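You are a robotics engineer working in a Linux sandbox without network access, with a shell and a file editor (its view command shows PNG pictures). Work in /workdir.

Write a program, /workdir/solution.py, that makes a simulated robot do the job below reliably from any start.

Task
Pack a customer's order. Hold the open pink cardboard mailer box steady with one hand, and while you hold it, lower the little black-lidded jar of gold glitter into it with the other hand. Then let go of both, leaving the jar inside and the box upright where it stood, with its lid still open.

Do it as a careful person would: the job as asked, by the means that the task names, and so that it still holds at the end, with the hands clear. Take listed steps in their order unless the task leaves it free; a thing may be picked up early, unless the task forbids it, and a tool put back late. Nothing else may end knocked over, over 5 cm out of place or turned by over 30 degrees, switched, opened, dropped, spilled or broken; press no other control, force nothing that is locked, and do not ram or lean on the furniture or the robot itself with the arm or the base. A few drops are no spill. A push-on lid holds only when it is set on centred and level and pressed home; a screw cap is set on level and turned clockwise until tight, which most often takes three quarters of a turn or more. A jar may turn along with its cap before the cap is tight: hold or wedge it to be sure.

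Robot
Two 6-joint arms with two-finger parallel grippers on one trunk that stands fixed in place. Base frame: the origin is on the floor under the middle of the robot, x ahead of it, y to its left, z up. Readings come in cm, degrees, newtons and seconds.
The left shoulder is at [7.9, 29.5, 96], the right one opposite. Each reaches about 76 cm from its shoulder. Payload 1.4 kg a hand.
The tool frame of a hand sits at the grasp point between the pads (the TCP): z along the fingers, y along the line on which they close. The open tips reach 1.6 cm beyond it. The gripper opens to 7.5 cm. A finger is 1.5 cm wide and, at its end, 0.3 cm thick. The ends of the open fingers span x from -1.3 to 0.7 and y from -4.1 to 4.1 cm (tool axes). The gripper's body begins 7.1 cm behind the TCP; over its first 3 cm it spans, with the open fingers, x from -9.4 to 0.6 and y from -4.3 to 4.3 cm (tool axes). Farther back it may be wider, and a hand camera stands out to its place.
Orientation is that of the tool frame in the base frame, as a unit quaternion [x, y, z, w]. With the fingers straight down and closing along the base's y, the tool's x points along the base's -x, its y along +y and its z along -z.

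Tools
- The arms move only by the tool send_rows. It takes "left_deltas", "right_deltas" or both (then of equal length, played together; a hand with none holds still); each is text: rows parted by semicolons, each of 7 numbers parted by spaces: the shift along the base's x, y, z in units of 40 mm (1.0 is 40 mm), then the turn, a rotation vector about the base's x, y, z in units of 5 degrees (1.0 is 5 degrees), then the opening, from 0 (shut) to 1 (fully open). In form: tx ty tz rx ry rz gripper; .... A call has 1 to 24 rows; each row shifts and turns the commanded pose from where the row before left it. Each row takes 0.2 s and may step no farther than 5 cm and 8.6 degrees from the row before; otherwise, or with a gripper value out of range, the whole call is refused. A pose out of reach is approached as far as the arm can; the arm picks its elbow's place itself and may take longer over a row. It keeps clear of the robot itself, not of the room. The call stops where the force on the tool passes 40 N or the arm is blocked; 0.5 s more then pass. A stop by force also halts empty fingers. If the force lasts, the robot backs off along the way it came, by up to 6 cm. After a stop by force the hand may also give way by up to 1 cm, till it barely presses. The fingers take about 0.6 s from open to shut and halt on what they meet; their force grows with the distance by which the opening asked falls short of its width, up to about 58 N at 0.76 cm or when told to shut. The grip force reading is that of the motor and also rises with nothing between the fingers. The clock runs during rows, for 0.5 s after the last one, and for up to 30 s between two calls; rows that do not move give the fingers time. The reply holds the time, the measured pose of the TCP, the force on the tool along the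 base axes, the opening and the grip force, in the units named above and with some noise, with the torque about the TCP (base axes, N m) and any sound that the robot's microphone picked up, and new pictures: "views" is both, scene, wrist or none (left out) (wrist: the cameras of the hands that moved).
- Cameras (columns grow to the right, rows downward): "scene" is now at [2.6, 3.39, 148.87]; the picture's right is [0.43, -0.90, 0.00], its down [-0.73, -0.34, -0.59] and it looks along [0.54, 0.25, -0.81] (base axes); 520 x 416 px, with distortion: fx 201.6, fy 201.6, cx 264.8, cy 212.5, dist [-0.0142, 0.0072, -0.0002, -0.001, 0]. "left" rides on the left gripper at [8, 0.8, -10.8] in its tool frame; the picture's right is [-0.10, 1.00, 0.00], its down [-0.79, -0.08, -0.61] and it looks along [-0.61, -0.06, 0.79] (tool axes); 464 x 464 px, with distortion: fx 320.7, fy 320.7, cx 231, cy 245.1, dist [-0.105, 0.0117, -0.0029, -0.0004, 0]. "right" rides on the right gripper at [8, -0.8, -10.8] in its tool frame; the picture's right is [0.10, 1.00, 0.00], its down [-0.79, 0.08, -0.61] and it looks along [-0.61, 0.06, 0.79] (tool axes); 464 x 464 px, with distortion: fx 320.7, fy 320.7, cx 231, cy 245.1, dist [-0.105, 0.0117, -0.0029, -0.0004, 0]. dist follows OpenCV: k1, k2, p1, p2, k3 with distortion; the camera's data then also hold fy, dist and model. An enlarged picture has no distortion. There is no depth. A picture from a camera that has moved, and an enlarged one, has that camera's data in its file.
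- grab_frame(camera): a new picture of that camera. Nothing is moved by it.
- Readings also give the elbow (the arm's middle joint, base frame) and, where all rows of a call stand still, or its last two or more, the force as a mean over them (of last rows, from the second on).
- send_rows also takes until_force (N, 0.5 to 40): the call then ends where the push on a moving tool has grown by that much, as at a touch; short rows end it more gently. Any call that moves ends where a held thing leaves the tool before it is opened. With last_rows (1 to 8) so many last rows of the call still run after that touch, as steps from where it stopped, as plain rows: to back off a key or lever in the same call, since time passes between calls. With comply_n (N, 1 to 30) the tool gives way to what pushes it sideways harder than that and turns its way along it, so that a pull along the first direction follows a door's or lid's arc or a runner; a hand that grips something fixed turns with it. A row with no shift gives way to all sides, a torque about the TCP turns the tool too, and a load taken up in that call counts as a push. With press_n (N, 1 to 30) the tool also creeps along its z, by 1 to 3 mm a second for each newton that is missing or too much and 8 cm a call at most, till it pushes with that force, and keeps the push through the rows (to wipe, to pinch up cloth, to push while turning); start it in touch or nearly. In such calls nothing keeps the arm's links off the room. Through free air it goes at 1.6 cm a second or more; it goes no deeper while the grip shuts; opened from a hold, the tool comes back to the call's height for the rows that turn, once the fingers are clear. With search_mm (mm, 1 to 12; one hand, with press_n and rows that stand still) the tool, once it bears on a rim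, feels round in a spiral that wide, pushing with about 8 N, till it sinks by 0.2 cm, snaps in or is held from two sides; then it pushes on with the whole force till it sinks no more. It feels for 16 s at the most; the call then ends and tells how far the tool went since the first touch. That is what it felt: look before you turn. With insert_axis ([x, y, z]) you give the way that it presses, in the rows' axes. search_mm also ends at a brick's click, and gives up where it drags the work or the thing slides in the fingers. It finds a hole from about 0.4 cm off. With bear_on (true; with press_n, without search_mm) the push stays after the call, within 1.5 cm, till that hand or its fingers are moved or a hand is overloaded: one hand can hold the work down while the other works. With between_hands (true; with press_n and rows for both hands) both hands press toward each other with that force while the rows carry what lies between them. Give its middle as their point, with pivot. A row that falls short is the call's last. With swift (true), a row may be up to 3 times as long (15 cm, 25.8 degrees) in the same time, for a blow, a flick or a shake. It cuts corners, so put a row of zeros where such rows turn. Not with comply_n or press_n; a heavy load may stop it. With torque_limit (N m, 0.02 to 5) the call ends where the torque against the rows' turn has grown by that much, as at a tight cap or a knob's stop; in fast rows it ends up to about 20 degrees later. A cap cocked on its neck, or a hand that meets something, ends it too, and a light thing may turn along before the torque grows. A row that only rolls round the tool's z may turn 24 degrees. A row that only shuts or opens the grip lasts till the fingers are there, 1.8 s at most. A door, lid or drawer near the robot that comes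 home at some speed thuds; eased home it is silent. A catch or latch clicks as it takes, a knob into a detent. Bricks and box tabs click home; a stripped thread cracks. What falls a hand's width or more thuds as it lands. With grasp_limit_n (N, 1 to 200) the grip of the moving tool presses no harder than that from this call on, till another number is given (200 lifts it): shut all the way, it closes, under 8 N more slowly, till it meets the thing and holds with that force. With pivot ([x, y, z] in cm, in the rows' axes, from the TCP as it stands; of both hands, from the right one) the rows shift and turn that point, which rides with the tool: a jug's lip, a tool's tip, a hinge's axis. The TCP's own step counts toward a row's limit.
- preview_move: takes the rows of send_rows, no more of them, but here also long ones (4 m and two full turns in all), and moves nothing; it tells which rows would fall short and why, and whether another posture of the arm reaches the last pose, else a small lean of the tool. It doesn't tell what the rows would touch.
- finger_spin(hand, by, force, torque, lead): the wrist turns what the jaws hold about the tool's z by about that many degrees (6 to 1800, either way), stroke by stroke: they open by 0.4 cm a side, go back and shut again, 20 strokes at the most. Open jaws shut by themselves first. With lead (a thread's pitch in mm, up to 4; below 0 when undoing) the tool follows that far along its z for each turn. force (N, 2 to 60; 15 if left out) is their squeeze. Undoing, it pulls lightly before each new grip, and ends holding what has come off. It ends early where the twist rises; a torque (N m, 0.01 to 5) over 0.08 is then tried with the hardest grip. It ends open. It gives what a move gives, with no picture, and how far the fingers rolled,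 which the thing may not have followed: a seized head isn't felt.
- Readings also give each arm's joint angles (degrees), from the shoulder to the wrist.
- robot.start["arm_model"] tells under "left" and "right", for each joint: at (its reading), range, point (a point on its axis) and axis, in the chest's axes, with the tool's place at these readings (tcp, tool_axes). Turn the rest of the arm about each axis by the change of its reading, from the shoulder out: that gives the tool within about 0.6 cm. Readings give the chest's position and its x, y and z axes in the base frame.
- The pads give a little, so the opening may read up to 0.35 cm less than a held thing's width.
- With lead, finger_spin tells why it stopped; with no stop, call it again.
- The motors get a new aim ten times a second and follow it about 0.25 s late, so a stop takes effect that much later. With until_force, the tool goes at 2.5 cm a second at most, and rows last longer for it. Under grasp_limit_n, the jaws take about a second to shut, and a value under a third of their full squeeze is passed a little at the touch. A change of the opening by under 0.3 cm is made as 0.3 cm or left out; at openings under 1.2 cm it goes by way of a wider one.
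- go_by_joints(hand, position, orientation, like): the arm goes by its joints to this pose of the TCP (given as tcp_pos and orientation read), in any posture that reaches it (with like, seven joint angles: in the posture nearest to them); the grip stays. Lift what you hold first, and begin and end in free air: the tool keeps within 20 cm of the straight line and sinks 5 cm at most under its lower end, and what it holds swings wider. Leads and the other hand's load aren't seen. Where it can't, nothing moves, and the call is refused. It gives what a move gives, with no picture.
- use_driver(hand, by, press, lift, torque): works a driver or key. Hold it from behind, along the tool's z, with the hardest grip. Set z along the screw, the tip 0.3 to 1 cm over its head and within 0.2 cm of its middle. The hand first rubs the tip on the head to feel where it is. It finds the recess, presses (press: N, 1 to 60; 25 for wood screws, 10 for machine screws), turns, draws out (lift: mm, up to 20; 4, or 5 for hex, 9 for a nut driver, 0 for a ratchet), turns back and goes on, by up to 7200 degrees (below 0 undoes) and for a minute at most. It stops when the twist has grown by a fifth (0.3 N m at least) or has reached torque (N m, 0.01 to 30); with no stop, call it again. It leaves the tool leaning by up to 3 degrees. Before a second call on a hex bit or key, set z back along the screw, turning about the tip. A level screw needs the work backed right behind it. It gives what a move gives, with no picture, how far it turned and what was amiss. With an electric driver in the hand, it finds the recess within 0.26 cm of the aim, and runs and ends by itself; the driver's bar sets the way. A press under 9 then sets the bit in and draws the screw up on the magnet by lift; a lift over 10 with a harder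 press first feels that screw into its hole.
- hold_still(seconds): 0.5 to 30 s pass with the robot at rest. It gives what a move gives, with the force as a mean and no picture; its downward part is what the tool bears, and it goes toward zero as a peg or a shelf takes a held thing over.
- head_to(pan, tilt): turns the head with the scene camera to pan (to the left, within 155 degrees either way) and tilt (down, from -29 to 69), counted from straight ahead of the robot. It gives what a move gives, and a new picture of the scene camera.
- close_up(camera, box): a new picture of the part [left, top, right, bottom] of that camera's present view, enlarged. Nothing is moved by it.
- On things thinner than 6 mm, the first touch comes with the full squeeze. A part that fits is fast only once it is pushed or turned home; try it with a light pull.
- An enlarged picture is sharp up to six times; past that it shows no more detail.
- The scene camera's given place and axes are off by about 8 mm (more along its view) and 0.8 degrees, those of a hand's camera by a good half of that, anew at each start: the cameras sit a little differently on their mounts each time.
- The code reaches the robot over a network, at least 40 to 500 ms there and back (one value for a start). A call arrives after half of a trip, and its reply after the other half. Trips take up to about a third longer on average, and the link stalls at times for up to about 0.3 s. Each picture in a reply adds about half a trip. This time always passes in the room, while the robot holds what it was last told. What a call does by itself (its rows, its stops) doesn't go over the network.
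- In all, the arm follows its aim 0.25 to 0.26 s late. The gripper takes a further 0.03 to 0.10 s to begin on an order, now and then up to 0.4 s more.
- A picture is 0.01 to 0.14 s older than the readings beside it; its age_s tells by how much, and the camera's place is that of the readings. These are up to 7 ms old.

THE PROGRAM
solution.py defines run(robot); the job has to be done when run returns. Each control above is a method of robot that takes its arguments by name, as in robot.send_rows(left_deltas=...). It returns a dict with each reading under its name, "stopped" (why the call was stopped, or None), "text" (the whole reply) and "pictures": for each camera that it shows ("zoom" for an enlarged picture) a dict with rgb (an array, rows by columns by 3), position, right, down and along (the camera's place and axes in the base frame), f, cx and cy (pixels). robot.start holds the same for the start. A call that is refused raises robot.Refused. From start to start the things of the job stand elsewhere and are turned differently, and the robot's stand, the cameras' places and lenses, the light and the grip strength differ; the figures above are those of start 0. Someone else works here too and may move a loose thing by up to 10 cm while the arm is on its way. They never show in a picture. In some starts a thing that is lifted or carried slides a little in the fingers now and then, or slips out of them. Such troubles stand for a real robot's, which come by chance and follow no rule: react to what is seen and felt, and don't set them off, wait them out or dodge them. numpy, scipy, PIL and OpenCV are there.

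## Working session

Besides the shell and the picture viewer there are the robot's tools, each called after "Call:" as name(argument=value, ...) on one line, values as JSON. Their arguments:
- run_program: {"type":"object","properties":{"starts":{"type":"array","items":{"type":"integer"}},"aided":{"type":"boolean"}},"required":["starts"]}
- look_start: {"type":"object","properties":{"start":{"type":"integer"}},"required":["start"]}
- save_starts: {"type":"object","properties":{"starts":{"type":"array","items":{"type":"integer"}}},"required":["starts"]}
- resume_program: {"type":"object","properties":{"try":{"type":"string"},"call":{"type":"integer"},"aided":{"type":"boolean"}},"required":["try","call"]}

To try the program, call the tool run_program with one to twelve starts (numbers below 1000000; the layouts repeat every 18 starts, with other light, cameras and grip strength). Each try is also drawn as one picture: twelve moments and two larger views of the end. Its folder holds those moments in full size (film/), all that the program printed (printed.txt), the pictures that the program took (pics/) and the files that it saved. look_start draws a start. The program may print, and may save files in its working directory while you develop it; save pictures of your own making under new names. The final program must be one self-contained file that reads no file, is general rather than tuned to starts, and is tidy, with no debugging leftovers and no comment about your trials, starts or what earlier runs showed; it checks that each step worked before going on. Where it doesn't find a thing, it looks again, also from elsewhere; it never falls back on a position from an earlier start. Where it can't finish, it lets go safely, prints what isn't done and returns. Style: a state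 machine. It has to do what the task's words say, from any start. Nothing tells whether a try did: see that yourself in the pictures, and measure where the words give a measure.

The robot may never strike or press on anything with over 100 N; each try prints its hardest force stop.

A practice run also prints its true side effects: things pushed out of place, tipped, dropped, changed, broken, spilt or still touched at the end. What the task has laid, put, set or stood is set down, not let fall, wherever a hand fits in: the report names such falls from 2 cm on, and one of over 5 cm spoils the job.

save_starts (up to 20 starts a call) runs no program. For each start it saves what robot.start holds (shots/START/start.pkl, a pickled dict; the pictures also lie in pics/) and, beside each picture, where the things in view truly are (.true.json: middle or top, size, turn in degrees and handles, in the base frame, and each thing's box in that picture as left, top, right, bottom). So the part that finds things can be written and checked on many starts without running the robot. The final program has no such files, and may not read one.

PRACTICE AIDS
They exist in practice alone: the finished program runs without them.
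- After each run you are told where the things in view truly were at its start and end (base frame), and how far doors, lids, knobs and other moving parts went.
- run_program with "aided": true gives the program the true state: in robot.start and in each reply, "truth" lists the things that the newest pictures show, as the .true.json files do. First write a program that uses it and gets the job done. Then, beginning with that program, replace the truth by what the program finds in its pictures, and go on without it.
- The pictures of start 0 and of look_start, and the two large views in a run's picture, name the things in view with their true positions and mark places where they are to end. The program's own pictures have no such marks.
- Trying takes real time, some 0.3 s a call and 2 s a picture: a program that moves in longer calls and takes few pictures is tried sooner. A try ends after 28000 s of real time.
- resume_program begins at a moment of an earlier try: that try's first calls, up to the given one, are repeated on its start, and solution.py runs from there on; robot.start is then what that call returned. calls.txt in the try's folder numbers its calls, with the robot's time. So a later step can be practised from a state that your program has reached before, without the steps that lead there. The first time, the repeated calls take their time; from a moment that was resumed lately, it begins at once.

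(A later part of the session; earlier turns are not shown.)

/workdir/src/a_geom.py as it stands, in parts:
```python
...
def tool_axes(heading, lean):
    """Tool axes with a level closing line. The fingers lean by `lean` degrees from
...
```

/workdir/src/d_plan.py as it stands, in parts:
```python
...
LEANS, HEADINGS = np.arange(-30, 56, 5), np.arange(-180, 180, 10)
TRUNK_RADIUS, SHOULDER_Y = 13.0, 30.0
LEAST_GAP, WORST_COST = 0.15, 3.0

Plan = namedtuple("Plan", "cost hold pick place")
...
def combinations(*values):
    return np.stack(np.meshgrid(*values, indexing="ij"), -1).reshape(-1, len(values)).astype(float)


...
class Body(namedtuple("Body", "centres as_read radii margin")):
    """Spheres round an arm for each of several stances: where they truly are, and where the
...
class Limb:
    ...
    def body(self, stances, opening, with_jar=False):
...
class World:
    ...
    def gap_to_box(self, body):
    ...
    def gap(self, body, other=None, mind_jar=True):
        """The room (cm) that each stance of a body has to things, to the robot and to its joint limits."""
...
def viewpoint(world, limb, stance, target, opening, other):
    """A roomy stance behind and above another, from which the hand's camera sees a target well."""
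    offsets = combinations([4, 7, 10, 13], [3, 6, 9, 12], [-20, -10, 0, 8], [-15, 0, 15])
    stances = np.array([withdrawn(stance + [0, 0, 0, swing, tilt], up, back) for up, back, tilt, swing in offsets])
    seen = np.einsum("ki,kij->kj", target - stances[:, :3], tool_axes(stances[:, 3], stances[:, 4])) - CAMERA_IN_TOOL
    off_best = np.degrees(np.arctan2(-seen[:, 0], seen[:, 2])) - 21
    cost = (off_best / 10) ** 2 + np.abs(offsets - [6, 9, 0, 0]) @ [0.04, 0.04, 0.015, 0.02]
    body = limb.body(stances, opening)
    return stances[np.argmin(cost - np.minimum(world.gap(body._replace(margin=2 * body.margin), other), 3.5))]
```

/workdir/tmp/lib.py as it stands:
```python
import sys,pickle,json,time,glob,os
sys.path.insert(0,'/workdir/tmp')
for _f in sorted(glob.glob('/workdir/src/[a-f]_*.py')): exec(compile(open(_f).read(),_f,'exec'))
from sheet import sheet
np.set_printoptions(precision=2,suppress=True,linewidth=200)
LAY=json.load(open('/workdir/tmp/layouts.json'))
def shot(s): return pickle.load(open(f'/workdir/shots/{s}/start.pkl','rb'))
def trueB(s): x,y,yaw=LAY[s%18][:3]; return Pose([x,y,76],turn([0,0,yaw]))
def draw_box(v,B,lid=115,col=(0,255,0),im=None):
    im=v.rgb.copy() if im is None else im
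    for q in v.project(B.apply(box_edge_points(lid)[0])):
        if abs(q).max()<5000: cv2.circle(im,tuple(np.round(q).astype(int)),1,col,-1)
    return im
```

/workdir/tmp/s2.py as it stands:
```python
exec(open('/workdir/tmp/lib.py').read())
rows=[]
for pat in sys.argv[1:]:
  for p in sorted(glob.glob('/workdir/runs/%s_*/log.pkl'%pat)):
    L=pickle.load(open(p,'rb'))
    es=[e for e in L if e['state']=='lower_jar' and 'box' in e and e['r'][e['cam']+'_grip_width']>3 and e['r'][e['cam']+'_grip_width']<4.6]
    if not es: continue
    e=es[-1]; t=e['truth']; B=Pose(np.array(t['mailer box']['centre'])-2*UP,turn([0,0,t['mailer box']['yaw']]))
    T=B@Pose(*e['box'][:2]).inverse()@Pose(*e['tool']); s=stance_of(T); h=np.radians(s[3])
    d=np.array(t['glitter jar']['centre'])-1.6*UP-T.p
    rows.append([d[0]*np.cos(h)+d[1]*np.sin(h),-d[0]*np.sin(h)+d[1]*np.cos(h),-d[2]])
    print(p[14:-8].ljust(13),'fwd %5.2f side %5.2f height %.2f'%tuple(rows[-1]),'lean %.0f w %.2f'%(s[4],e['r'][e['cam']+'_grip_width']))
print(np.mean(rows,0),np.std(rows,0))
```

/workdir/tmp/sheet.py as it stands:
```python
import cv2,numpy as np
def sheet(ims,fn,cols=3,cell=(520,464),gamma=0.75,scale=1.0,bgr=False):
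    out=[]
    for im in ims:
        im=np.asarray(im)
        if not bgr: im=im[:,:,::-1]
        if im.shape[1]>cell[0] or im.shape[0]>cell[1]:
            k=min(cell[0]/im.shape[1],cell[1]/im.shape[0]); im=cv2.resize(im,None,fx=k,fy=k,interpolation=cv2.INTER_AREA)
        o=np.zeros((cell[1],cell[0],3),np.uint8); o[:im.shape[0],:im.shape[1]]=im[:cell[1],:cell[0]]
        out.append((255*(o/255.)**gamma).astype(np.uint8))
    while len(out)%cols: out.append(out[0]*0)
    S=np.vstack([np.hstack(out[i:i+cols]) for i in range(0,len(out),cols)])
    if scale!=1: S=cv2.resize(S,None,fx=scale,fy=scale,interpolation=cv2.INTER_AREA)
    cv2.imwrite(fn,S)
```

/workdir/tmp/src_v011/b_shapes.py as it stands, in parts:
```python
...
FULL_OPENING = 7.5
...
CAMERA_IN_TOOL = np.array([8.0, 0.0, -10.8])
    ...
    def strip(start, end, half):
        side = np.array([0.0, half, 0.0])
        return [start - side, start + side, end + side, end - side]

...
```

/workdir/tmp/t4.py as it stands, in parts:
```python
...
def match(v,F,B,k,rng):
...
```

Call:
run_program(starts=[113,114,115,116,117,118,119,120,121,122,123,124], aided=true)

```text
start 113: the program ran to its end; ended at 102 s after 60 calls; force stops 0; side effects: none; picture: runs/020_start113/film.png
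truly, at the start (base frame, cm): mailer box middle [43.2, 10.8, 78.0], turned 171.0 degrees; glitter jar middle [54.0, -3.0, 77.6], turned -90.0 degrees; mailer lid middle [51.2, 9.6, 85.9], turned to 115.0 degrees (shut 0.0, open 115.0); lid middle [54.0, -3.0, 79.1], turned -90.0 degrees; kitchen scale tare button middle [67.4, 15.5, 77.9], slid to -0.0 (shut 0.0, open 0.2)
truly, at the end (base frame, cm): mailer box middle [43.3, 10.9, 78.0], turned 171.0 degrees; glitter jar middle [42.8, 8.2, 78.0], turned -102.0 degrees; lid middle [42.8, 8.2, 79.5], turned -102.0 degrees
truly, parts that move: mailer lid turns from 0 (shut) to 115 (open) degrees: 115 at the start, 115 to 115 on the way, 115 at the end; kitchen scale tare button slides from 0 (shut) to 2 (open) mm: -0 at the start, -0 to -0 on the way, -0 at the end; blue pouch zip turns from 0 (shut) to 70 (open) degrees: -0 at the start, -0 to -0 on the way, -0 at the end
Done: the jar is in the box, which stands open where it stood.

start 114: the program ran to its end; ended at 89 s after 58 calls; force stops 0; side effects: none; picture: runs/020_start114/film.png
truly, at the start (base frame, cm): mailer box middle [53.5, 20.2, 78.0], turned 156.0 degrees; glitter jar middle [54.0, -8.0, 77.6], turned -90.0 degrees; lid middle [54.0, -8.0, 79.1], turned -90.0 degrees; mailer lid middle [60.9, 16.9, 85.9], turned to 115.0 degrees (shut 0.0, open 115.0)
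truly, at the end (base frame, cm): mailer box middle [53.6, 20.1, 78.0], turned 156.0 degrees; glitter jar middle [52.2, 17.2, 78.0], turned -90.0 degrees; lid middle [52.2, 17.2, 79.5], turned -90.0 degrees
truly, parts that move: mailer lid turns from 0 (shut) to 115 (open) degrees: 115 at the start, 115 to 115 on the way, 115 at the end; kitchen scale tare button slides from 0 (shut) to 2 (open) mm: -0 at the start, -0 to -0 on the way, -0 at the end; blue pouch zip turns from 0 (shut) to 70 (open) degrees: -0 at the start, -0 to -0 on the way, -0 at the end
Done: the jar is in the box, which stands open where it stood.

start 115: the program ran to its end; ended at 235 s after 153 calls; force stops 0; side effects: none; picture: runs/020_start115/film.png
truly, at the start (base frame, cm): mailer box middle [56.5, 11.5, 78.0], turned -10.0 degrees; glitter jar middle [59.0, -8.0, 77.6], turned -90.0 degrees; mailer lid middle [48.5, 12.9, 85.9], turned to 115.0 degrees (shut 0.0, open 115.0); lid middle [59.0, -8.0, 79.1], turned -90.0 degrees
truly, at the end (base frame, cm): mailer box middle [56.1, 11.9, 78.0], turned -13.0 degrees; glitter jar middle [55.3, 8.7, 78.0], turned -90.0 degrees
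truly, parts that move: mailer lid turns from 0 (shut) to 115 (open) degrees: 115 at the start, 114.2 to 115 on the way, 114.2 at the end; kitchen scale tare button slides from 0 (shut) to 2 (open) mm: -0 at the start, -0 to -0 on the way, -0 at the end; blue pouch zip turns from 0 (shut) to 70 (open) degrees: -0 at the start, -0 to -0 on the way, -0 at the end
CHECK: the jar is not to be seen
CHECK: the jar is not to be seen
CHECK: the jar is not to be seen
Done: the jar is in the box, which stands open where it stood.

start 116: the program ran to its end; ended at 103 s after 59 calls; force stops 0; side effects: none; picture: runs/020_start116/film.png
truly, at the start (base frame, cm): mailer box middle [46.1, 9.7, 78.0], turned 26.0 degrees; glitter jar middle [54.0, -8.0, 77.6], turned -90.0 degrees; mailer lid middle [38.8, 6.2, 85.9], turned to 115.0 degrees (shut 0.0, open 115.0); lid middle [54.0, -8.0, 79.1], turned -90.0 degrees; kitchen scale tare button middle [67.4, 10.5, 77.9], slid to -0.0 (shut 0.0, open 0.2)
truly, at the end (base frame, cm): mailer box middle [46.1, 9.6, 78.0], turned 26.0 degrees; glitter jar middle [47.9, 6.8, 78.0], turned -70.0 degrees; mailer lid middle [38.8, 6.1, 85.9], turned to 115.0 degrees (shut 0.0, open 115.0)
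truly, parts that move: mailer lid turns from 0 (shut) to 115 (open) degrees: 115 at the start, 115 to 115 on the way, 115 at the end; kitchen scale tare button slides from 0 (shut) to 2 (open) mm: -0 at the start, -0 to -0 on the way, -0 at the end; blue pouch zip turns from 0 (shut) to 70 (open) degrees: -0 at the start, -0 to -0 on the way, -0 at the end
Done: the jar is in the box, which stands open where it stood.

start 117: the program ran to its end; ended at 99 s after 54 calls; force stops 0; side effects: none; picture: runs/020_start117/film.png
truly, at the start (base frame, cm): mailer box middle [38.5, 7.2, 78.0], turned -9.0 degrees; glitter jar middle [49.0, -13.0, 77.6], turned -90.0 degrees; mailer lid middle [30.5, 8.5, 85.9], turned to 115.0 degrees (shut 0.0, open 115.0); lid middle [49.0, -13.0, 79.1], turned -90.0 degrees
truly, at the end (base frame, cm): mailer box middle [38.3, 7.1, 78.0], turned -10.0 degrees; glitter jar middle [37.6, 4.1, 78.0], turned -89.0 degrees; mailer lid middle [30.3, 8.5, 85.9], turned to 115.0 degrees (shut 0.0, open 115.0)
truly, parts that move: mailer lid turns from 0 (shut) to 115 (open) degrees: 115 at the start, 115 to 115 on the way, 115 at the end; kitchen scale tare button slides from 0 (shut) to 2 (open) mm: -0 at the start, -0 to -0 on the way, -0 at the end; blue pouch zip turns from 0 (shut) to 70 (open) degrees: -0 at the start, -0 to -0 on the way, -0 at the end
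Done: the jar is in the box, which stands open where it stood.

start 118: the program ran to its end; ended at 100 s after 56 calls; force stops 0; side effects: none; picture: runs/020_start118/film.png
truly, at the start (base frame, cm): mailer box middle [46.4, 9.8, 78.0], turned -68.0 degrees; glitter jar middle [54.0, -8.0, 77.6], turned -90.0 degrees; mailer lid middle [43.4, 17.3, 85.9], turned to 115.0 degrees (shut 0.0, open 115.0); lid middle [54.0, -8.0, 79.1], turned -90.0 degrees; kitchen scale tare button middle [67.4, 10.5, 77.9], slid to -0.0 (shut 0.0, open 0.2)
truly, at the end (base frame, cm): mailer box middle [46.5, 9.7, 78.0], turned -69.0 degrees; glitter jar middle [50.3, 10.9, 78.0], turned -91.0 degrees; mailer lid middle [43.6, 17.2, 85.9], turned to 115.0 degrees (shut 0.0, open 115.0)
truly, parts that move: mailer lid turns from 0 (shut) to 115 (open) degrees: 115 at the start, 114.8 to 115 on the way, 115 at the end; kitchen scale tare button slides from 0 (shut) to 2 (open) mm: -0 at the start, -0 to -0 on the way, -0 at the end; blue pouch zip turns from 0 (shut) to 70 (open) degrees: -0 at the start, -0 to -0 on the way, -0 at the end
Done: the jar is in the box, which stands open where it stood.

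start 119: the program ran to its end; ended at 87 s after 57 calls; force stops 0; side effects: none; picture: runs/020_start119/film.png
truly, at the start (base frame, cm): mailer box middle [48.1, 16.4, 78.0], turned -140.0 degrees; glitter jar middle [54.0, -3.0, 77.6], turned -90.0 degrees; mailer lid middle [54.3, 21.6, 85.9], turned to 115.0 degrees (shut 0.0, open 115.0); lid middle [54.0, -3.0, 79.1], turned -90.0 degrees; kitchen scale tare button middle [67.4, 15.5, 77.9], slid to -0.0 (shut 0.0, open 0.2)
truly, at the end (base frame, cm): mailer box middle [48.2, 16.4, 78.0], turned -140.0 degrees; glitter jar middle [51.0, 15.5, 78.0], turned -90.0 degrees; mailer lid middle [54.3, 21.6, 85.9], turned to 115.0 degrees (shut 0.0, open 115.0); lid middle [51.0, 15.5, 79.5], turned -90.0 degrees
truly, parts that move: mailer lid turns from 0 (shut) to 115 (open) degrees: 115 at the start, 115 to 115 on the way, 115 at the end; kitchen scale tare button slides from 0 (shut) to 2 (open) mm: -0 at the start, -0 to -0 on the way, -0 at the end; blue pouch zip turns from 0 (shut) to 70 (open) degrees: -0 at the start, -0 to -0 on the way, -0 at the end
Done: the jar is in the box, which stands open where it stood.

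start 120: the program ran to its end; ended at 101 s after 56 calls; force stops 0; side effects: none; picture: runs/020_start120/film.png
truly, at the start (base frame, cm): mailer box middle [37.4, 3.3, 78.0], turned 6.0 degrees; glitter jar middle [49.0, -8.0, 77.6], turned -90.0 degrees; mailer lid middle [29.4, 2.5, 85.9], turned to 115.0 degrees (shut 0.0, open 115.0); lid middle [49.0, -8.0, 79.1], turned -90.0 degrees; kitchen scale tare button middle [62.4, 10.5, 77.9], slid to -0.0 (shut 0.0, open 0.2)
truly, at the end (base frame, cm): mailer box middle [37.6, 3.5, 78.0], turned 7.0 degrees; glitter jar middle [38.3, -0.1, 78.0], turned -91.0 degrees; mailer lid middle [29.5, 2.6, 85.9], turned to 115.0 degrees (shut 0.0, open 115.0)
truly, parts that move: mailer lid turns from 0 (shut) to 115 (open) degrees: 115 at the start, 115 to 115 on the way, 115 at the end; kitchen scale tare button slides from 0 (shut) to 2 (open) mm: -0 at the start, -0 to -0 on the way, -0 at the end; blue pouch zip turns from 0 (shut) to 70 (open) degrees: -0 at the start, -0 to -0 on the way, -0 at the end
Done: the jar is in the box, which stands open where it stood.

start 121: the program ran to its end; ended at 86 s after 54 calls; force stops 0; side effects: none; picture: runs/020_start121/film.png
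truly, at the start (base frame, cm): mailer box middle [45.6, 18.0, 78.0], turned 171.0 degrees; glitter jar middle [49.0, -8.0, 77.6], turned -90.0 degrees; mailer lid middle [53.6, 16.7, 85.9], turned to 115.0 degrees (shut 0.0, open 115.0); lid middle [49.0, -8.0, 79.1], turned -90.0 degrees; kitchen scale tare button middle [62.4, 10.5, 77.9], slid to -0.0 (shut 0.0, open 0.2); kitchen scale middle [71.0, 16.0, 76.9], turned -90.0 degrees
truly, at the end (base frame, cm): mailer box middle [45.6, 17.8, 78.0], turned 171.0 degrees; glitter jar middle [45.1, 14.5, 78.0], turned -92.0 degrees; lid middle [45.1, 14.5, 79.5], turned -92.0 degrees; mailer lid middle [53.6, 16.5, 85.9], turned to 115.0 degrees (shut 0.0, open 115.0)
truly, parts that move: mailer lid turns from 0 (shut) to 115 (open) degrees: 115 at the start, 115 to 115 on the way, 115 at the end; kitchen scale tare button slides from 0 (shut) to 2 (open) mm: -0 at the start, -0 to -0 on the way, -0 at the end; blue pouch zip turns from 0 (shut) to 70 (open) degrees: -0 at the start, -0 to -0 on the way, -0 at the end
Done: the jar is in the box, which stands open where it stood.

start 122: the program ran to its end; ended at 91 s after 60 calls; force stops 0; side effects: none; picture: runs/020_start122/film.png
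truly, at the start (base frame, cm): mailer box middle [55.1, 12.1, 78.0], turned -174.0 degrees; glitter jar middle [54.0, -3.0, 77.6], turned -90.0 degrees; lid middle [54.0, -3.0, 79.1], turned -90.0 degrees; mailer lid middle [63.1, 12.9, 85.9], turned to 115.0 degrees (shut 0.0, open 115.0)
truly, at the end (base frame, cm): mailer box middle [55.2, 12.3, 78.0], turned -174.0 degrees; glitter jar middle [56.5, 9.4, 78.0], turned -90.0 degrees
truly, parts that move: mailer lid turns from 0 (shut) to 115 (open) degrees: 115 at the start, 115 to 115 on the way, 115 at the end; blue pouch zip turns from 0 (shut) to 70 (open) degrees: -0 at the start, -0 to -0 on the way, -0 at the end; kitchen scale tare button slides from 0 (shut) to 2 (open) mm: -0 at the start, -0 to -0 on the way, -0 at the end
Done: the jar is in the box, which stands open where it stood.

start 123: the program ran to its end; ended at 106 s after 60 calls; force stops 0; side effects: none; picture: runs/020_start123/film.png
truly, at the start (base frame, cm): mailer box middle [47.5, 8.5, 78.0], turned -100.0 degrees; glitter jar middle [49.0, -8.0, 77.6], turned -90.0 degrees; mailer lid middle [48.9, 16.5, 85.9], turned to 115.0 degrees (shut 0.0, open 115.0); lid middle [49.0, -8.0, 79.1], turned -90.0 degrees; kitchen scale tare button middle [62.4, 10.5, 77.9], slid to -0.0 (shut 0.0, open 0.2)
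truly, at the end (base frame, cm): mailer box middle [47.4, 8.7, 78.0], turned -98.0 degrees; glitter jar middle [51.8, 11.0, 78.0], turned -131.0 degrees; mailer lid middle [48.6, 16.7, 85.9], turned to 115.0 degrees (shut 0.0, open 115.0)
truly, parts that move: mailer lid turns from 0 (shut) to 115 (open) degrees: 115 at the start, 115 to 115 on the way, 115 at the end; kitchen scale tare button slides from 0 (shut) to 2 (open) mm: -0 at the start, -0 to -0 on the way, -0 at the end; blue pouch zip turns from 0 (shut) to 70 (open) degrees: -0 at the start, -0 to -0 on the way, -0 at the end
Done: the jar is in the box, which stands open where it stood.

start 124: the program ran to its end; ended at 116 s after 56 calls; force stops 0; side effects: none; picture: runs/020_start124/film.png
truly, at the start (base frame, cm): mailer box middle [45.5, -10.7, 78.0], turned -33.0 degrees; glitter jar middle [32.5, -36.8, 77.6], turned -135.0 degrees; mailer lid middle [38.8, -6.3, 85.9], turned to 115.0 degrees (shut 0.0, open 115.0); lid middle [32.5, -36.8, 79.1], turned -135.0 degrees; kitchen scale tare button middle [55.1, -33.2, 77.9], slid to -0.0 (shut 0.0, open 0.2); plastic spoon middle [38.5, -62.3, 80.5], turned 178.0 degrees; mixing tub middle [36.1, -64.3, 79.9], turned -121.0 degrees; kitchen scale middle [65.1, -35.3, 76.9], turned -135.0 degrees
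truly, at the end (base frame, cm): mailer box middle [45.3, -10.1, 78.0], turned -37.0 degrees; glitter jar middle [43.9, -12.3, 78.0], turned -136.0 degrees; plastic spoon middle [38.5, -62.3, 80.5], turned 178.0 degrees; mixing tub middle [36.1, -64.3, 79.9], turned -121.0 degrees; kitchen scale tare button middle [55.1, -33.2, 77.9], slid to -0.0 (shut 0.0, open 0.2); blue pouch zip middle [28.9, -72.5, 76.8], turned to -0.0 degrees (shut 0.0, open 70.0); pigment pouch middle [24.7, -72.7, 76.8], turned -87.0 degrees; work towel middle [37.3, -72.7, 76.3], its own corners [[45.2, -37.9, 76.3], [2.8, -80.4, 76.3], [29.6, -107.4, 76.3], [72.0, -64.9, 76.3]], 100% lying open; lid middle [43.9, -12.3, 79.5], turned -136.0 degrees; mailer lid middle [38.9, -5.4, 85.9], turned to 114.5 degrees (shut 0.0, open 115.0); kitchen scale middle [65.1, -35.3, 76.9], turned -135.0 degrees
truly, parts that move: mailer lid turns from 0 (shut) to 115 (open) degrees: 115 at the start, 114.5 to 115 on the way, 114.5 at the end; kitchen scale tare button slides from 0 (shut) to 2 (open) mm: -0 at the start, -0 to -0 on the way, -0 at the end; blue pouch zip turns from 0 (shut) to 70 (open) degrees: -0 at the start, -0 to -0 on the way, -0 at the end
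Done: the jar is in the box, which stands open where it stood.
```

```bash
cd /workdir; python3 tmp/s2.py 020; grep -n "RELEASE_BOX" -A 400 runs/020_start115/trace.txt | grep -v "^.*#" | cut -c1-220 | head -120
```

```text
020_start113  fwd  0.32 side -0.04 height 1.88 lean 45 w 4.07
020_start114  fwd  0.45 side -0.05 height 2.17 lean 44 w 4.01
020_start115  fwd  0.39 side  0.05 height 2.01 lean 45 w 4.03
020_start116  fwd  0.47 side -0.01 height 1.77 lean 45 w 4.10
020_start117  fwd  0.69 side  0.00 height 1.99 lean 41 w 4.03
020_start118  fwd  0.49 side  0.03 height 2.20 lean 44 w 4.03
020_start119  fwd  0.36 side  0.10 height 2.24 lean 45 w 4.00
020_start120  fwd  0.21 side  0.04 height 1.86 lean 40 w 4.03
020_start121  fwd  0.49 side  0.00 height 2.51 lean 40 w 4.03
020_start122  fwd  0.54 side  0.08 height 1.86 lean 44 w 4.06
020_start123  fwd  0.71 side -0.09 height 2.13 lean 36 w 4.11
020_start124  fwd  0.45 side  0.01 height 2.20 lean 40 w 4.02
[0.47 0.01 2.07] [0.14 0.05 0.2 ]
67:RELEASE_BOX 81s truth box [56.1, 11.9, 78.1] -13.0/1 jar [55.3, 8.7, 78.1]/1
70-  route gap 2.3 to [ 60.77  22.03  86.44 -54.2   39.62]
72-CHECK 86s truth box [56.1, 11.9, 78.0] -13.0/0 jar [55.3, 8.7, 78.0]/0
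73-  route gap 3.7 to [ 26. -44. 100. -20.  10.]
75-  route gap 3.4 to [ 26.  44. 100.  20.  10.]
77-  scene box (array([55.65, 14.21, 77.03]), np.float64(-12.3), np.float64(114.2), np.float64(0.95), 179)
78-  jar False [14.9  47.93 77.03] from [15.15 48.21 77.03] sh 0.33 dk 1.18 g 0.13 db 0.13
79-  route gap -6.7 to [ 55.    14.41  95.95 -17.65  13.  ]
80-  fit l True ov 0.94 ed 73 db 1.58 d [-0.01 -0.84 -0.12] [-0.9 -1.2  1.7] bias [-0.79  2.59  1.64] [-0.1 -2.  -0.4] cam [ 0.2  -0.21  0.57] 0.85 at [-35.23  21.93  23.35]
81-  route gap -18.2 to [63.02 -6.05 95.95 22.78 13.  ]
82-  fit r False ov 0.00 ed 0 db 2.60 d [0. 0. 0.] [0. 0. 0.] bias [-0.52  2.03  1.03] [-0.1 -0.8  1.4] cam [-0.6  -0.11  0.29] 0.87 at [-16.76 -62.97  23.46]
83-  route gap -13.8 to [ 62.98  34.33  95.95 -10.82  13.  ]
84-  fit l True ov 0.94 ed 76 db 1.47 d [ 0.04  0.04 -0.12] [-0.2  0.   0.1] bias [-0.79  1.75  1.52] [ 0.8 -2.9 -2.3] cam [ 0.2  -0.21  0.57] 0.85 at [-35.22  21.98  23.24]
85-  jar False [51.37 37.65 76.75] from [51.15 37.71 77.03] sh 0.08 dk 1.09 g 0.31 db 0.81
86-  route gap -33.5 to [ 75.05  14.52  95.95 -27.78  13.  ]
87-  fit l True ov 0.93 ed 73 db 1.57 d [-0.01 -0.1  -0.37] [-0.  -0.4  0.1] bias [-0.76  1.8   1.4 ] [ 1.  -2.8 -2.3] cam [ 0.2  -0.21  0.57] 0.85 at [-35.19  21.88  22.88]
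88-  route gap 4.5 to [ 14. -56. 102. -60.  10.]
90-  route gap 4.0 to [ 14.  56. 102.  60.  10.]
92-  jar False [14.09 46.28 77.03] from [14.15 46.21 77.03] sh 0.32 dk 1.05 g 0.14 db 0.13
93-  route gap 4.6 to [ 26. -44. 100. -20.  10.]
95-  route gap -7.1 to [ 55.08  14.57  95.95 -32.65  13.  ]
96-  fit l False ov 0.00 ed 0 db 2.60 d [0. 0. 0.] [0. 0. 0.] bias [-0.76  1.7   1.03] [ 1.2 -3.2 -2.4] cam [ 0.2  -0.21  0.57] 0.85 at [-49.41  31.93  25.13]
97-  route gap 4.0 to [ 26.  44. 100.  20.  10.]
99-  route gap -18.2 to [63.02 -6.05 95.95 22.78 13.  ]
100-  fit r False ov 0.00 ed 0 db 2.60 d [0. 0. 0.] [0. 0. 0.] bias [-0.52  2.03  1.03] [-0.1 -0.8  1.4] cam [-0.6  -0.11  0.29] 0.87 at [-16.65 -63.31  22.78]
101-  route gap -14.1 to [ 62.98  34.33  95.95 -10.82  13.  ]
102-  fit l True ov 0.94 ed 70 db 1.59 d [-0.06  0.32 -0.48] [-0.7 -0.2  0.3] bias [-0.76  1.7   1.03] [ 1.2 -3.2 -2.4] cam [ 0.2  -0.21  0.57] 0.85 at [-35.44  23.26  22.57]
103-  jar False [49.08 38.77 76.81] from [49.15 38.71 77.03] sh 0.08 dk 1.03 g 0.34 db 0.79
104-  route gap -34.2 to [ 75.05  14.52  95.95 -27.78  13.  ]
105-  fit l True ov 0.94 ed 70 db 1.58 d [ 0.13  0.1  -0.41] [-0.3 -0.3 -0.1] bias [-0.82  2.01  0.55] [ 1.9 -3.2 -2.8] cam [ 0.2  -0.21  0.57] 0.85 at [-35.33  23.38  22.15]
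106-  TROUBLE the jar is not to be seen
107-RECOVER 129s truth box [56.1, 11.9, 78.0] -13.0/0 jar [55.3, 8.7, 78.0]/0
108-CHECK 129s truth box [56.1, 11.9, 78.0] -13.0/0 jar [55.3, 8.7, 78.0]/0
109-  scene box (array([55.66, 14.21, 77.02]), np.float64(-12.3), np.float64(114.2), np.float64(0.95), 179)
110-  route gap -7.7 to [ 55.1   14.58  95.95 -32.63  13.  ]
111-  fit l True ov 0.92 ed 70 db 1.58 d [ 0.08 -0.12 -0.37] [-0.  -0.3  0.1] bias [-0.69  2.11  0.14] [ 2.3 -3.3 -2.8] cam [ 0.2  -0.21  0.57] 0.85 at [-35.24  23.25  21.77]
112-  route gap -18.2 to [63.04 -6.05 95.95 22.78 13.  ]
113-  fit r False ov 0.00 ed 0 db 2.60 d [0. 0. 0.] [0. 0. 0.] bias [-0.52  2.03  1.03] [-0.1 -0.8  1.4] cam [-0.6  -0.11  0.29] 0.87 at [-16.7  -63.3   22.79]
114-  route gap -14.7 to [ 63.    34.34  95.95 -10.82  13.  ]
115-  fit l True ov 0.93 ed 70 db 1.56 d [ 0.07  0.02 -0.33] [-0.3 -0.2  0. ] bias [-0.6   1.99 -0.23] [ 2.4 -3.6 -2.8] cam [ 0.2  -0.21  0.57] 0.85 at [-35.18  23.29  21.42]
116-  jar False [50.44 38.48 76.74] from [49.16 38.71 77.02] sh 0.15 dk 1.08 g 0.32 db 0.82
117-  route gap -34.5 to [ 75.07  14.53  95.95 -27.77  13.  ]
118-  fit l True ov 0.93 ed 70 db 1.56 d [ 0.03 -0.08 -0.26] [ 0.  -0.3  0. ] bias [-0.53  2.01 -0.56] [ 2.8 -3.7 -2.9] cam [ 0.2  -0.21  0.57] 0.85 at [-35.13  23.22  21.17]
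119-  route gap 4.5 to [ 14. -56. 102. -60.  10.]
121-  route gap 2.5 to [ 14.  56. 102.  60.  10.]
123-  jar False [14.08 46.27 77.02] from [14.16 46.21 77.02] sh 0.32 dk 1.06 g 0.14 db 0.13
124-  route gap 4.7 to [ 26. -44. 100. -20.  10.]
126-  route gap -8.3 to [ 55.1   14.58  95.95 -32.63  13.  ]
127-  fit l False ov 0.00 ed 0 db 2.60 d [-0. -0.  0.] [0. 0. 0.] bias [-0.5   1.93 -0.81] [ 2.8 -4.  -3. ] cam [ 0.2  -0.21  0.57] 0.85 at [-49.46  31.85  24.76]
128-  route gap 2.7 to [ 26.  44. 100.  20.  10.]
130-  route gap -18.2 to [63.04 -6.05 95.95 22.78 13.  ]
131-  fit r False ov 0.00 ed 0 db 2.60 d [0. 0. 0.] [0. 0. 0.] bias [-0.52  2.03  1.03] [-0.1 -0.8  1.4] cam [-0.6  -0.11  0.29] 0.87 at [-16.61 -63.22  22.9 ]
132-  route gap -15.1 to [ 63.    34.34  95.95 -10.82  13.  ]
133-  fit l True ov 0.93 ed 70 db 1.58 d [-0.19 -0.3  -0.14] [ 0.2 -0.3  0.2] bias [-0.5   1.93 -0.81] [ 2.8 -4.  -3. ] cam [ 0.2  -0.21  0.57] 0.85 at [-35.52  22.42  23.08]
134-  jar False [49.24 38.19 76.8 ] from [49.16 38.21 77.02] sh 0.07 dk 1.05 g 0.36 db 0.79
135-  route gap -35.2 to [ 75.07  14.53  95.95 -27.77  13.  ]
136-  fit l True ov 0.93 ed 72 db 1.57 d [ 0.04  0.06 -0.21] [-0.1 -0.2 -0.1] bias [-0.69  1.63 -0.95] [ 2.7 -4.3 -3.2] cam [ 0.2  -0.21  0.57] 0.85 at [-35.5   22.49  22.87]
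137-  TROUBLE the jar is not to be seen
138-RECOVER 167s truth box [56.1, 11.9, 78.0] -13.0/0 jar [55.3, 8.7, 78.0]/0
139-CHECK 167s truth box [56.1, 11.9, 78.0] -13.0/0 jar [55.3, 8.7, 78.0]/0
140-  scene box (array([55.65, 14.21, 77.03]), np.float64(-12.2), np.float64(114.3), np.float64(0.94), 179)
141-  jar False [14.87 47.94 77.03] from [15.15 48.21 77.03] sh 0.28 dk 1.21 g 0.13 db 0.13
142-  route gap -8.8 to [ 55.08  14.57  95.95 -32.65  13.  ]
143-  fit l True ov 0.93 ed 72 db 1.56 d [-0.04 -0.05 -0.15] [-0.1 -0.1  0.1] bias [-0.65  1.69 -1.17] [ 2.9 -4.5 -3.1] cam [ 0.2  -0.21  0.57] 0.85 at [-35.51  22.45  22.68]
144-  route gap -18.2 to [63.03 -6.05 95.95 22.78 13.  ]
145-  fit r False ov 0.00 ed 0 db 2.60 d [0. 0. 0.] [0. 0. 0.] bias [-0.52  2.03  1.03] [-0.1 -0.8  1.4] cam [-0.6  -0.11  0.29] 0.87 at [-16.64 -63.19  22.88]
146-  route gap -15.9 to [ 62.98  34.33  95.95 -10.82  13.  ]
147-  fit l True ov 0.93 ed 71 db 1.57 d [ 0.01  0.01 -0.2 ] [-0.1 -0.2  0. ] bias [-0.69  1.64 -1.32] [ 3.  -4.5 -3.3] cam [ 0.2  -0.21  0.57] 0.85 at [-35.5   22.45  22.47]
148-  jar False [50.91 38.01 76.75] from [49.15 38.21 77.03] sh 0.23 dk 1.08 g 0.33 db 0.80
149-  route gap -35.5 to [ 75.05  14.52  95.95 -27.78  13.  ]
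150-  fit l True ov 0.92 ed 71 db 1.57 d [-0.05 -0.02 -0.22] [-0.2 -0.2  0.1] bias [-0.68  1.64 -1.51] [ 3.2 -4.6 -3.3] cam [ 0.2  -0.21  0.57] 0.85 at [-35.54  22.42  22.24]
151-  route gap 4.5 to [ 14. -56. 102. -60.  10.]
153-  route gap 1.5 to [ 14.  56. 102.  60.  10.]
155-  jar False [54.9   9.08 77.03] from [54.15  9.21 77.03] sh 0.20 dk 1.25 g 0.48 db 0.15
156-  jar False [14.08 46.26 77.03] from [14.15 46.21 77.03] sh 0.30 dk 1.05 g 0.14 db 0.13
157-  route gap 4.8 to [ 26. -44. 100. -20.  10.]
159-  route gap -9.3 to [ 55.08  14.57  95.95 -32.65  13.  ]
160-  fit l False ov 0.00 ed 0 db 2.60 d [0. 0. 0.] [0. 0. 0.] bias [-0.72  1.62 -1.73] [ 3.4 -4.7 -3.4] cam [ 0.2  -0.21  0.57] 0.85 at [-49.32  32.05  24.69]
161-  route gap 2.7 to [ 26.  44. 100.  20.  10.]
163-  route gap -18.2 to [63.03 -6.05 95.95 22.78 13.  ]
164-  fit r False ov 0.00 ed 0 db 2.60 d [0. 0. 0.] [0. 0. 0.] bias [-0.52  2.03  1.03] [-0.1 -0.8  1.4] cam [-0.6  -0.11  0.29] 0.87 at [-16.73 -63.18  23.05]
165-  route gap -16.3 to [ 62.98  34.33  95.95 -10.82  13.  ]
166-  fit l True ov 0.93 ed 70 db 1.58 d [ 0.04  0.23 -0.28] [-0.4 -0.1 -0. ] bias [-0.72  1.62 -1.73] [ 3.4 -4.7 -3.4] cam [ 0.2  -0.21  0.57] 0.85 at [-35.44  22.99  22.76]
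167-  jar False [49.36 38.56 76.75] from [49.15 38.71 77.03] sh 0.08 dk 1.04 g 0.36 db 0.78
168-  route gap -35.9 to [ 75.05  14.52  95.95 -27.78  13.  ]
169-  fit l True ov 0.93 ed 70 db 1.58 d [-0.04 -0.11 -0.16] [-0.  -0.2  0.1] bias [-0.69  1.86 -2.02] [ 3.8 -4.8 -3.5] cam [ 0.2  -0.21  0.57] 0.85 at [-35.46  22.88  22.6 ]
170-  TROUBLE the jar is not to be seen
171-RECOVER 207s truth box [56.1, 11.9, 78.0] -13.0/0 jar [55.3, 8.7, 78.0]/0
172-CHECK 207s truth box [56.1, 11.9, 78.0] -13.0/0 jar [55.3, 8.7, 78.0]/0
173-  scene box (array([55.64, 14.22, 77.03]), np.float64(-12.2), np.float64(114.3), np.float64(0.94), 180)
174-  jar False [54.54  8.98 77.38] from [54.14  9.22 77.38] sh 0.20 dk 1.23 g 0.49 db 0.16
175-  route gap -9.7 to [ 55.07  14.58  95.95 -32.64  13.  ]
176-  fit l True ov 0.94 ed 70 db 1.57 d [ 0.06  0.07 -0.13] [-0.1 -0.1 -0.1] bias [-0.73  1.75 -2.18] [ 3.8 -4.9 -3.6] cam [ 0.2  -0.21  0.57] 0.85 at [-35.38  22.98  22.51]
177-  route gap -18.2 to [63.02 -6.04 95.95 22.79 13.  ]
178-  fit r False ov 0.00 ed 0 db 2.60 d [-0. -0.  0.] [0. 0. 0.] bias [-0.52  2.03  1.03] [-0.1 -0.8  1.4] cam [-0.6  -0.11  0.29] 0.87 at [-16.77 -63.17  23.02]
179-  route gap -16.6 to [ 62.98  34.34  95.95 -10.81  13.  ]
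180-  fit l True ov 0.93 ed 70 db 1.57 d [-0.01 -0.14 -0.17] [ 0.1 -0.3  0.1] bias [-0.67  1.82 -2.31] [ 3.9 -4.9 -3.6] cam [ 0.2  -0.21  0.57] 0.85 at [-35.36  22.84  22.34]
181-  jar False [48.97 38.47 76.84] from [49.14 38.72 77.03] sh 0.07 dk 1.05 g 0.35 db 0.81
182-  route gap -36.2 to [ 75.04  14.53  95.95 -27.77  13.  ]
183-  fit l True ov 0.94 ed 70 db 1.57 d [-0.02 -0.08 -0.17] [-0.  -0.2  0.1] bias [-0.68  1.67 -2.48] [ 3.9 -5.2 -3.6] cam [ 0.2  -0.21  0.57] 0.85 at [-35.35  22.77  22.16]
184-  route gap 4.5 to [ 14. -56. 102. -60.  10.]
186-  route gap 0.6 to [ 14.  56. 102.  60.  10.]
188-  jar True [56.45 10.92 77.39] from [56.14 10.22 77.38] sh 0.80 dk 1.06 g 0.47 db 0.13
189-END 234s truth box [56.1, 11.9, 78.0] -13.0/0 jar [55.3, 8.7, 78.0]/0
```

View /workdir/runs/020_start115/film.png

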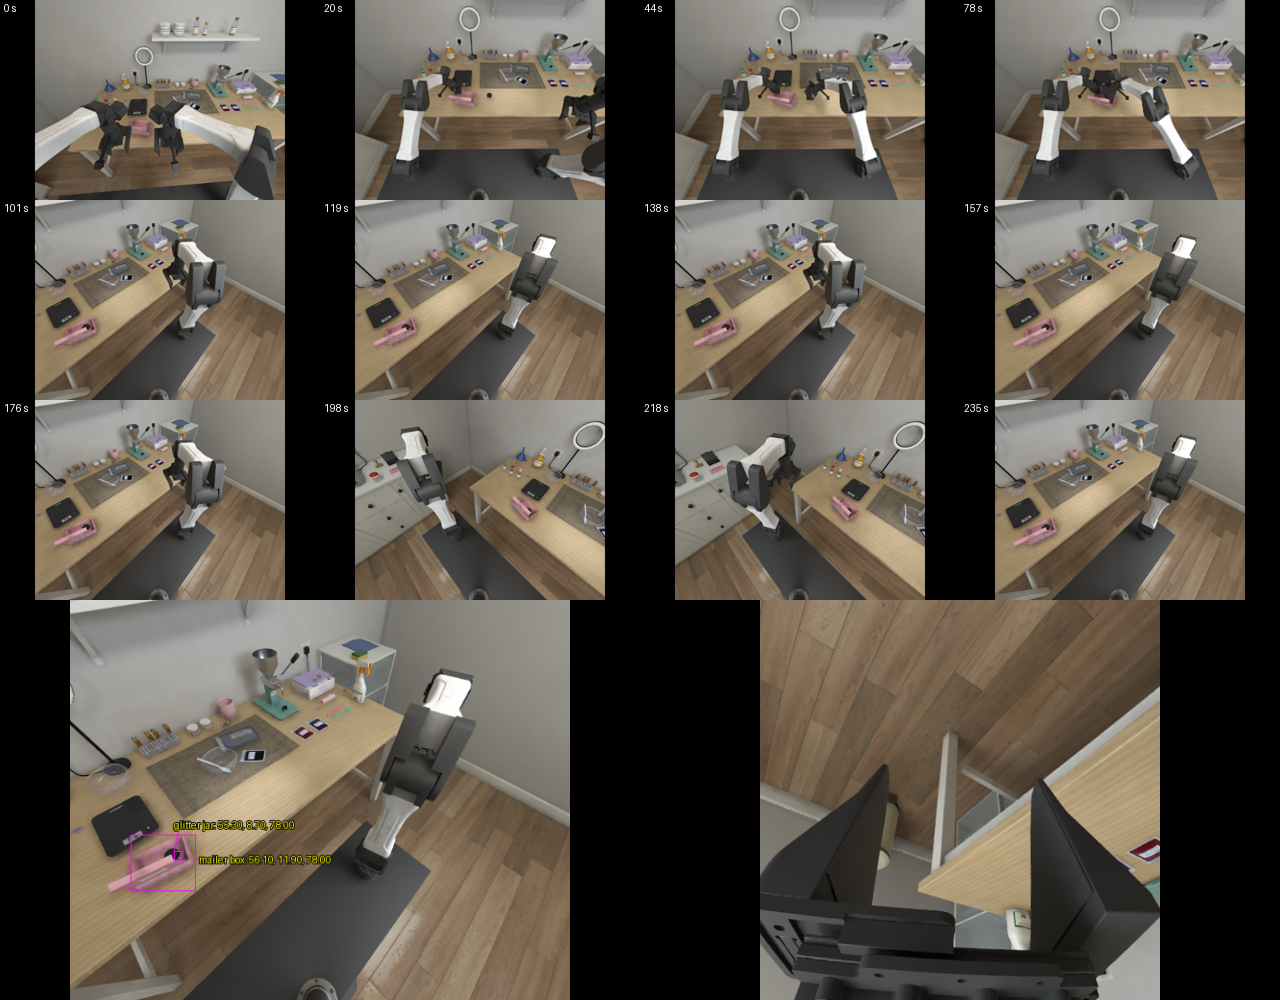

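```bash
cd /workdir; cat > tmp/scan.py <<'EOF'
import sys,glob,re,numpy as np
for pre in sys.argv[1:]:
  for f in sorted(glob.glob(f'runs/{pre}*/trace.txt')):
    L=open(f).read().split('\n'); rows=[]
    for l in L:
        m=re.match(r'([A-Z_]+) (\d+)s truth box (\[.*?\]|None) (\S+)/(\S+) jar (\[.*?\]|None)',l)
        if m: rows.append((m[1],eval(m[3]),m[4],eval(m[6])))
    j=[np.array(r[3]) for r in rows if r[3] and r[0] in('SURVEY','PLAN_ALL','HOLD_BOX','SIGHT_BOX','PLAN_PACKING','PICK_JAR','LIFT_JAR')]
    b=[np.array(r[1]) for r in rows if r[1]]
    dr=[l.split('truth')[0].replace('drift','').strip() for l in L if l.startswith('  drift')]
    tr=[l.strip() for l in L if 'TROUBLE' in l]
    print(f.split('/')[1], 'jar moved %.1f'%(max(np.linalg.norm(x-j[0]) for x in j) if j else -1), 'box %.1f'%(max(np.linalg.norm(x-b[0]) for x in b) if b else -1), dr, tr)
EOF
python3 tmp/scan.py 020 019; cat tmp/lib.py; ls runs | wc -l
```

```text
020_start113 jar moved 0.2 box 0.1 ['[0. 0.]', '[0. 0.]', 'None'] []
020_start114 jar moved 0.1 box 0.1 ['[0. 0.]', '[0. 0.]', 'None'] []
020_start115 jar moved 0.0 box 0.6 ['[0. 0.]', '[0. 0.]', '[0.97 0.91]'] ['TROUBLE the jar is not to be seen', 'TROUBLE the jar is not to be seen', 'TROUBLE the jar is not to be seen']
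020_start116 jar moved 0.1 box 0.2 ['[0. 0.]', '[0. 0.]', 'None'] []
020_start117 jar moved 0.1 box 0.3 ['[0. 0.]', '[0. 0.]', '[1.82 1.77]'] []
020_start118 jar moved 0.0 box 0.2 ['[0. 0.]', '[0. 0.]', 'None'] []
020_start119 jar moved 0.0 box 0.1 ['[0. 0.]', '[0. 0.]', 'None'] []
020_start120 jar moved 0.1 box 0.3 ['[0. 0.]', '[0. 0.]', '[2.52 1.98]'] []
020_start121 jar moved 0.2 box 0.2 ['[0. 0.]', '[0. 0.]', '[5.23 1.83]'] []
020_start122 jar moved 0.0 box 0.2 ['[0. 0.]', '[0. 0.]', 'None'] []
020_start123 jar moved 0.1 box 0.2 ['[0. 0.]', '[0.07 0.04]', '[0.51 0.4 ]'] []
020_start124 jar moved 0.3 box 0.6 ['[0. 0.]', '[0.05 0.  ]', '[2.92 2.21]'] []
019_start102 jar moved 0.1 box 0.1 ['[1.23 1.23]', '[1.75 1.73]', '[ 0.09 -0.05]', '[ 0.25 -0.24]', 'None'] ['TROUBLE the jar has slid in the fingers']
019_start103 jar moved 0.0 box 0.1 ['[0. 0.]', '[0. 0.]', '[2.32 1.48]'] []
019_start105 jar moved 0.0 box 0.1 ['[0. 0.]', '[0. 0.]', '[0.95 0.95]'] []
019_start108 jar moved 0.0 box 0.3 ['[0. 0.]', '[0. 0.]', 'None'] []
019_start110 jar moved 0.0 box 0.4 ['[0. 0.]', '[0. 0.]', '[1.27 1.27]'] []
019_start111 jar moved 0.0 box 0.5 ['[0. 0.]', '[0.09 0.  ]', '[6.12 1.15]'] []
019_start112 jar moved 0.0 box 0.1 ['[0. 0.]', '[0. 0.]', '[5.02 1.33]'] []
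019_start29 jar moved 0.0 box 1.2 ['[0. 0.]', '[0. 0.]', '[3.06 2.04]'] []
import sys,pickle,json,time,glob,os
sys.path.insert(0,'/workdir/tmp')
for _f in sorted(glob.glob('/workdir/src/[a-f]_*.py')): exec(compile(open(_f).read(),_f,'exec'))
from sheet import sheet
np.set_printoptions(precision=2,suppress=True,linewidth=200)
LAY=json.load(open('/workdir/tmp/layouts.json'))
def shot(s): return pickle.load(open(f'/workdir/shots/{s}/start.pkl','rb'))
def trueB(s): x,y,yaw=LAY[s%18][:3]; return Pose([x,y,76],turn([0,0,yaw]))
def draw_box(v,B,lid=115,col=(0,255,0),im=None):
    im=v.rgb.copy() if im is None else im
    for q in v.project(B.apply(box_edge_points(lid)[0])):
        if abs(q).max()<5000: cv2.circle(im,tuple(np.round(q).astype(int)),1,col,-1)
    return im
65
```

```bash
cd /workdir; cp -r src tmp/src_v020; python3 - <<'EOF'
import re
p='src/d_plan.py'; s=open(p).read()
s=s.replace('''TRUNK_RADIUS, SHOULDER_Y = 13.0, 30.0
''','''TRUNK_RADIUS, SHOULDER_Y = 13.0, 30.0
BEST_SIGHT = 21.0                       # degrees off the fingers, where a hand's camera sees past them
''')
s=s.replace("seen[:, 2])) - 21\n","seen[:, 2])) - BEST_SIGHT\n")
s+='''

def lookout(world, limb, target, other):
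    """A roomy stance, from any side, from which the hand's camera sees a target past the box's lid."""
    heading, lean, distance = combinations(HEADINGS, LEANS, [28, 33, 38, 43]).T
    sight = tool_axes(heading, lean + BEST_SIGHT)[..., 2]
    camera = target - distance[:, None] * sight
    stances = np.column_stack([camera - tool_axes(heading, lean) @ CAMERA_IN_TOOL, heading, lean])
    line = Body(target - np.arange(3, 18, 2)[:, None] * sight[:, None], None, 0.0, None)
    room = np.minimum(world.gap(limb.body(stances, FULL_OPENING), other), stances[:, 2] - world.table - 10)
    cost = 0.03 * distance + 0.01 * np.abs(lean) - 2 * np.minimum(room, 3.0) - np.minimum(world.gap_to_box(line), 2.5)
    return stances[cost.argmin()]
'''
open(p,'w').write(s)
EOF
sed -n 1,40p tmp/p3.py
```

```text
exec(open('/workdir/tmp/lib.py').read())
d0=shot(0); L={h:Limb(Arm(d0['arm_model'][h],chest_of(d0))) for h in ('left','right')}
PARK={'left':np.array([26,44,100,20,10.]),'right':np.array([26,-44,100,-20,10.])}
def describe(W,P,H,K):
    held=H.body(P.hold,1.0); pl=K.body(P.place,RELEASE_OPENING,True); hi=K.body(withdrawn(P.place,CARRY_LIFT),RELEASE_OPENING,True)
    g=[W.gap(H.body(P.hold,HOLD_OPENING))[0],W.gap(K.body(P.pick,7.5),held,False)[0],W.gap(pl,None,False)[0],min(pl.room_to(held)[0],hi.room_to(held)[0])*1.5+.4]
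    return 'c%.2f H%s P%s K%s gaps%s'%(P.cost,np.r_[W.box.local(P.hold[:3])[:2],P.hold[3:]].round(1),np.r_[W.box.local(P.place[:3])[:2],P.place[3:]].round(1),P.pick[3],np.array(g).round(1))
def routes(W,P,h,k):
    H,K=L[h],L[k]; parked=K.body(PARK[k],7.5); held=H.body(P.hold,1.)
    v=viewpoint(W,H,P.hold,P.hold[:3],HOLD_OPENING,parked); g=[plan_route(W,H,PARK[h],v,HOLD_OPENING,parked)[1],plan_route(W,H,v,withdrawn(P.hold,HOLD_HOVER),HOLD_OPENING,parked)[1]]
    v=viewpoint(W,K,withdrawn(P.place,2),W.box.p+2*UP,7.5,held); v2=viewpoint(W,K,P.pick,P.pick[:3],7.5,held)
    g+=[plan_route(W,K,PARK[k],v,7.5,held)[1],plan_route(W,K,v,v2,7.5,held)[1],plan_route(W,K,withdrawn(P.pick,CARRY_LIFT),withdrawn(P.place,CARRY_LIFT-BOX_FLOOR),4.2,held,True)[1]]
    return np.array(g).round(1)
if __name__=='__main__':
  for ln in (-20,-5,20,35,45,55): print(ln,[(corner_spots(np.array([1.]),tool_axes(np.array([sk-45.]),np.array([ln])))[0]-[5.47,8]).round(2) for sk in (-15,0,15)])
  for s in range(18):
    W=World(trueB(s),115,np.r_[LAY[s][3:],76.]); t=time.time()
    P=plan_job(W,L['left'],L['right']); t1=time.time()-t; t=time.time()
    print(s,P and describe(W,P,L['left'],L['right']),P and routes(W,P,'left','right'),'%.1f %.1f'%(t1,time.time()-t),flush=True)
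    t=time.time(); Q=plan_job(W,L['right'],L['left'],bound=P.cost if P else 3)
    if Q: print('   swapped',describe(W,Q,L['right'],L['left']),routes(W,Q,'right','left'),'%.1f'%(time.time()-t))
```

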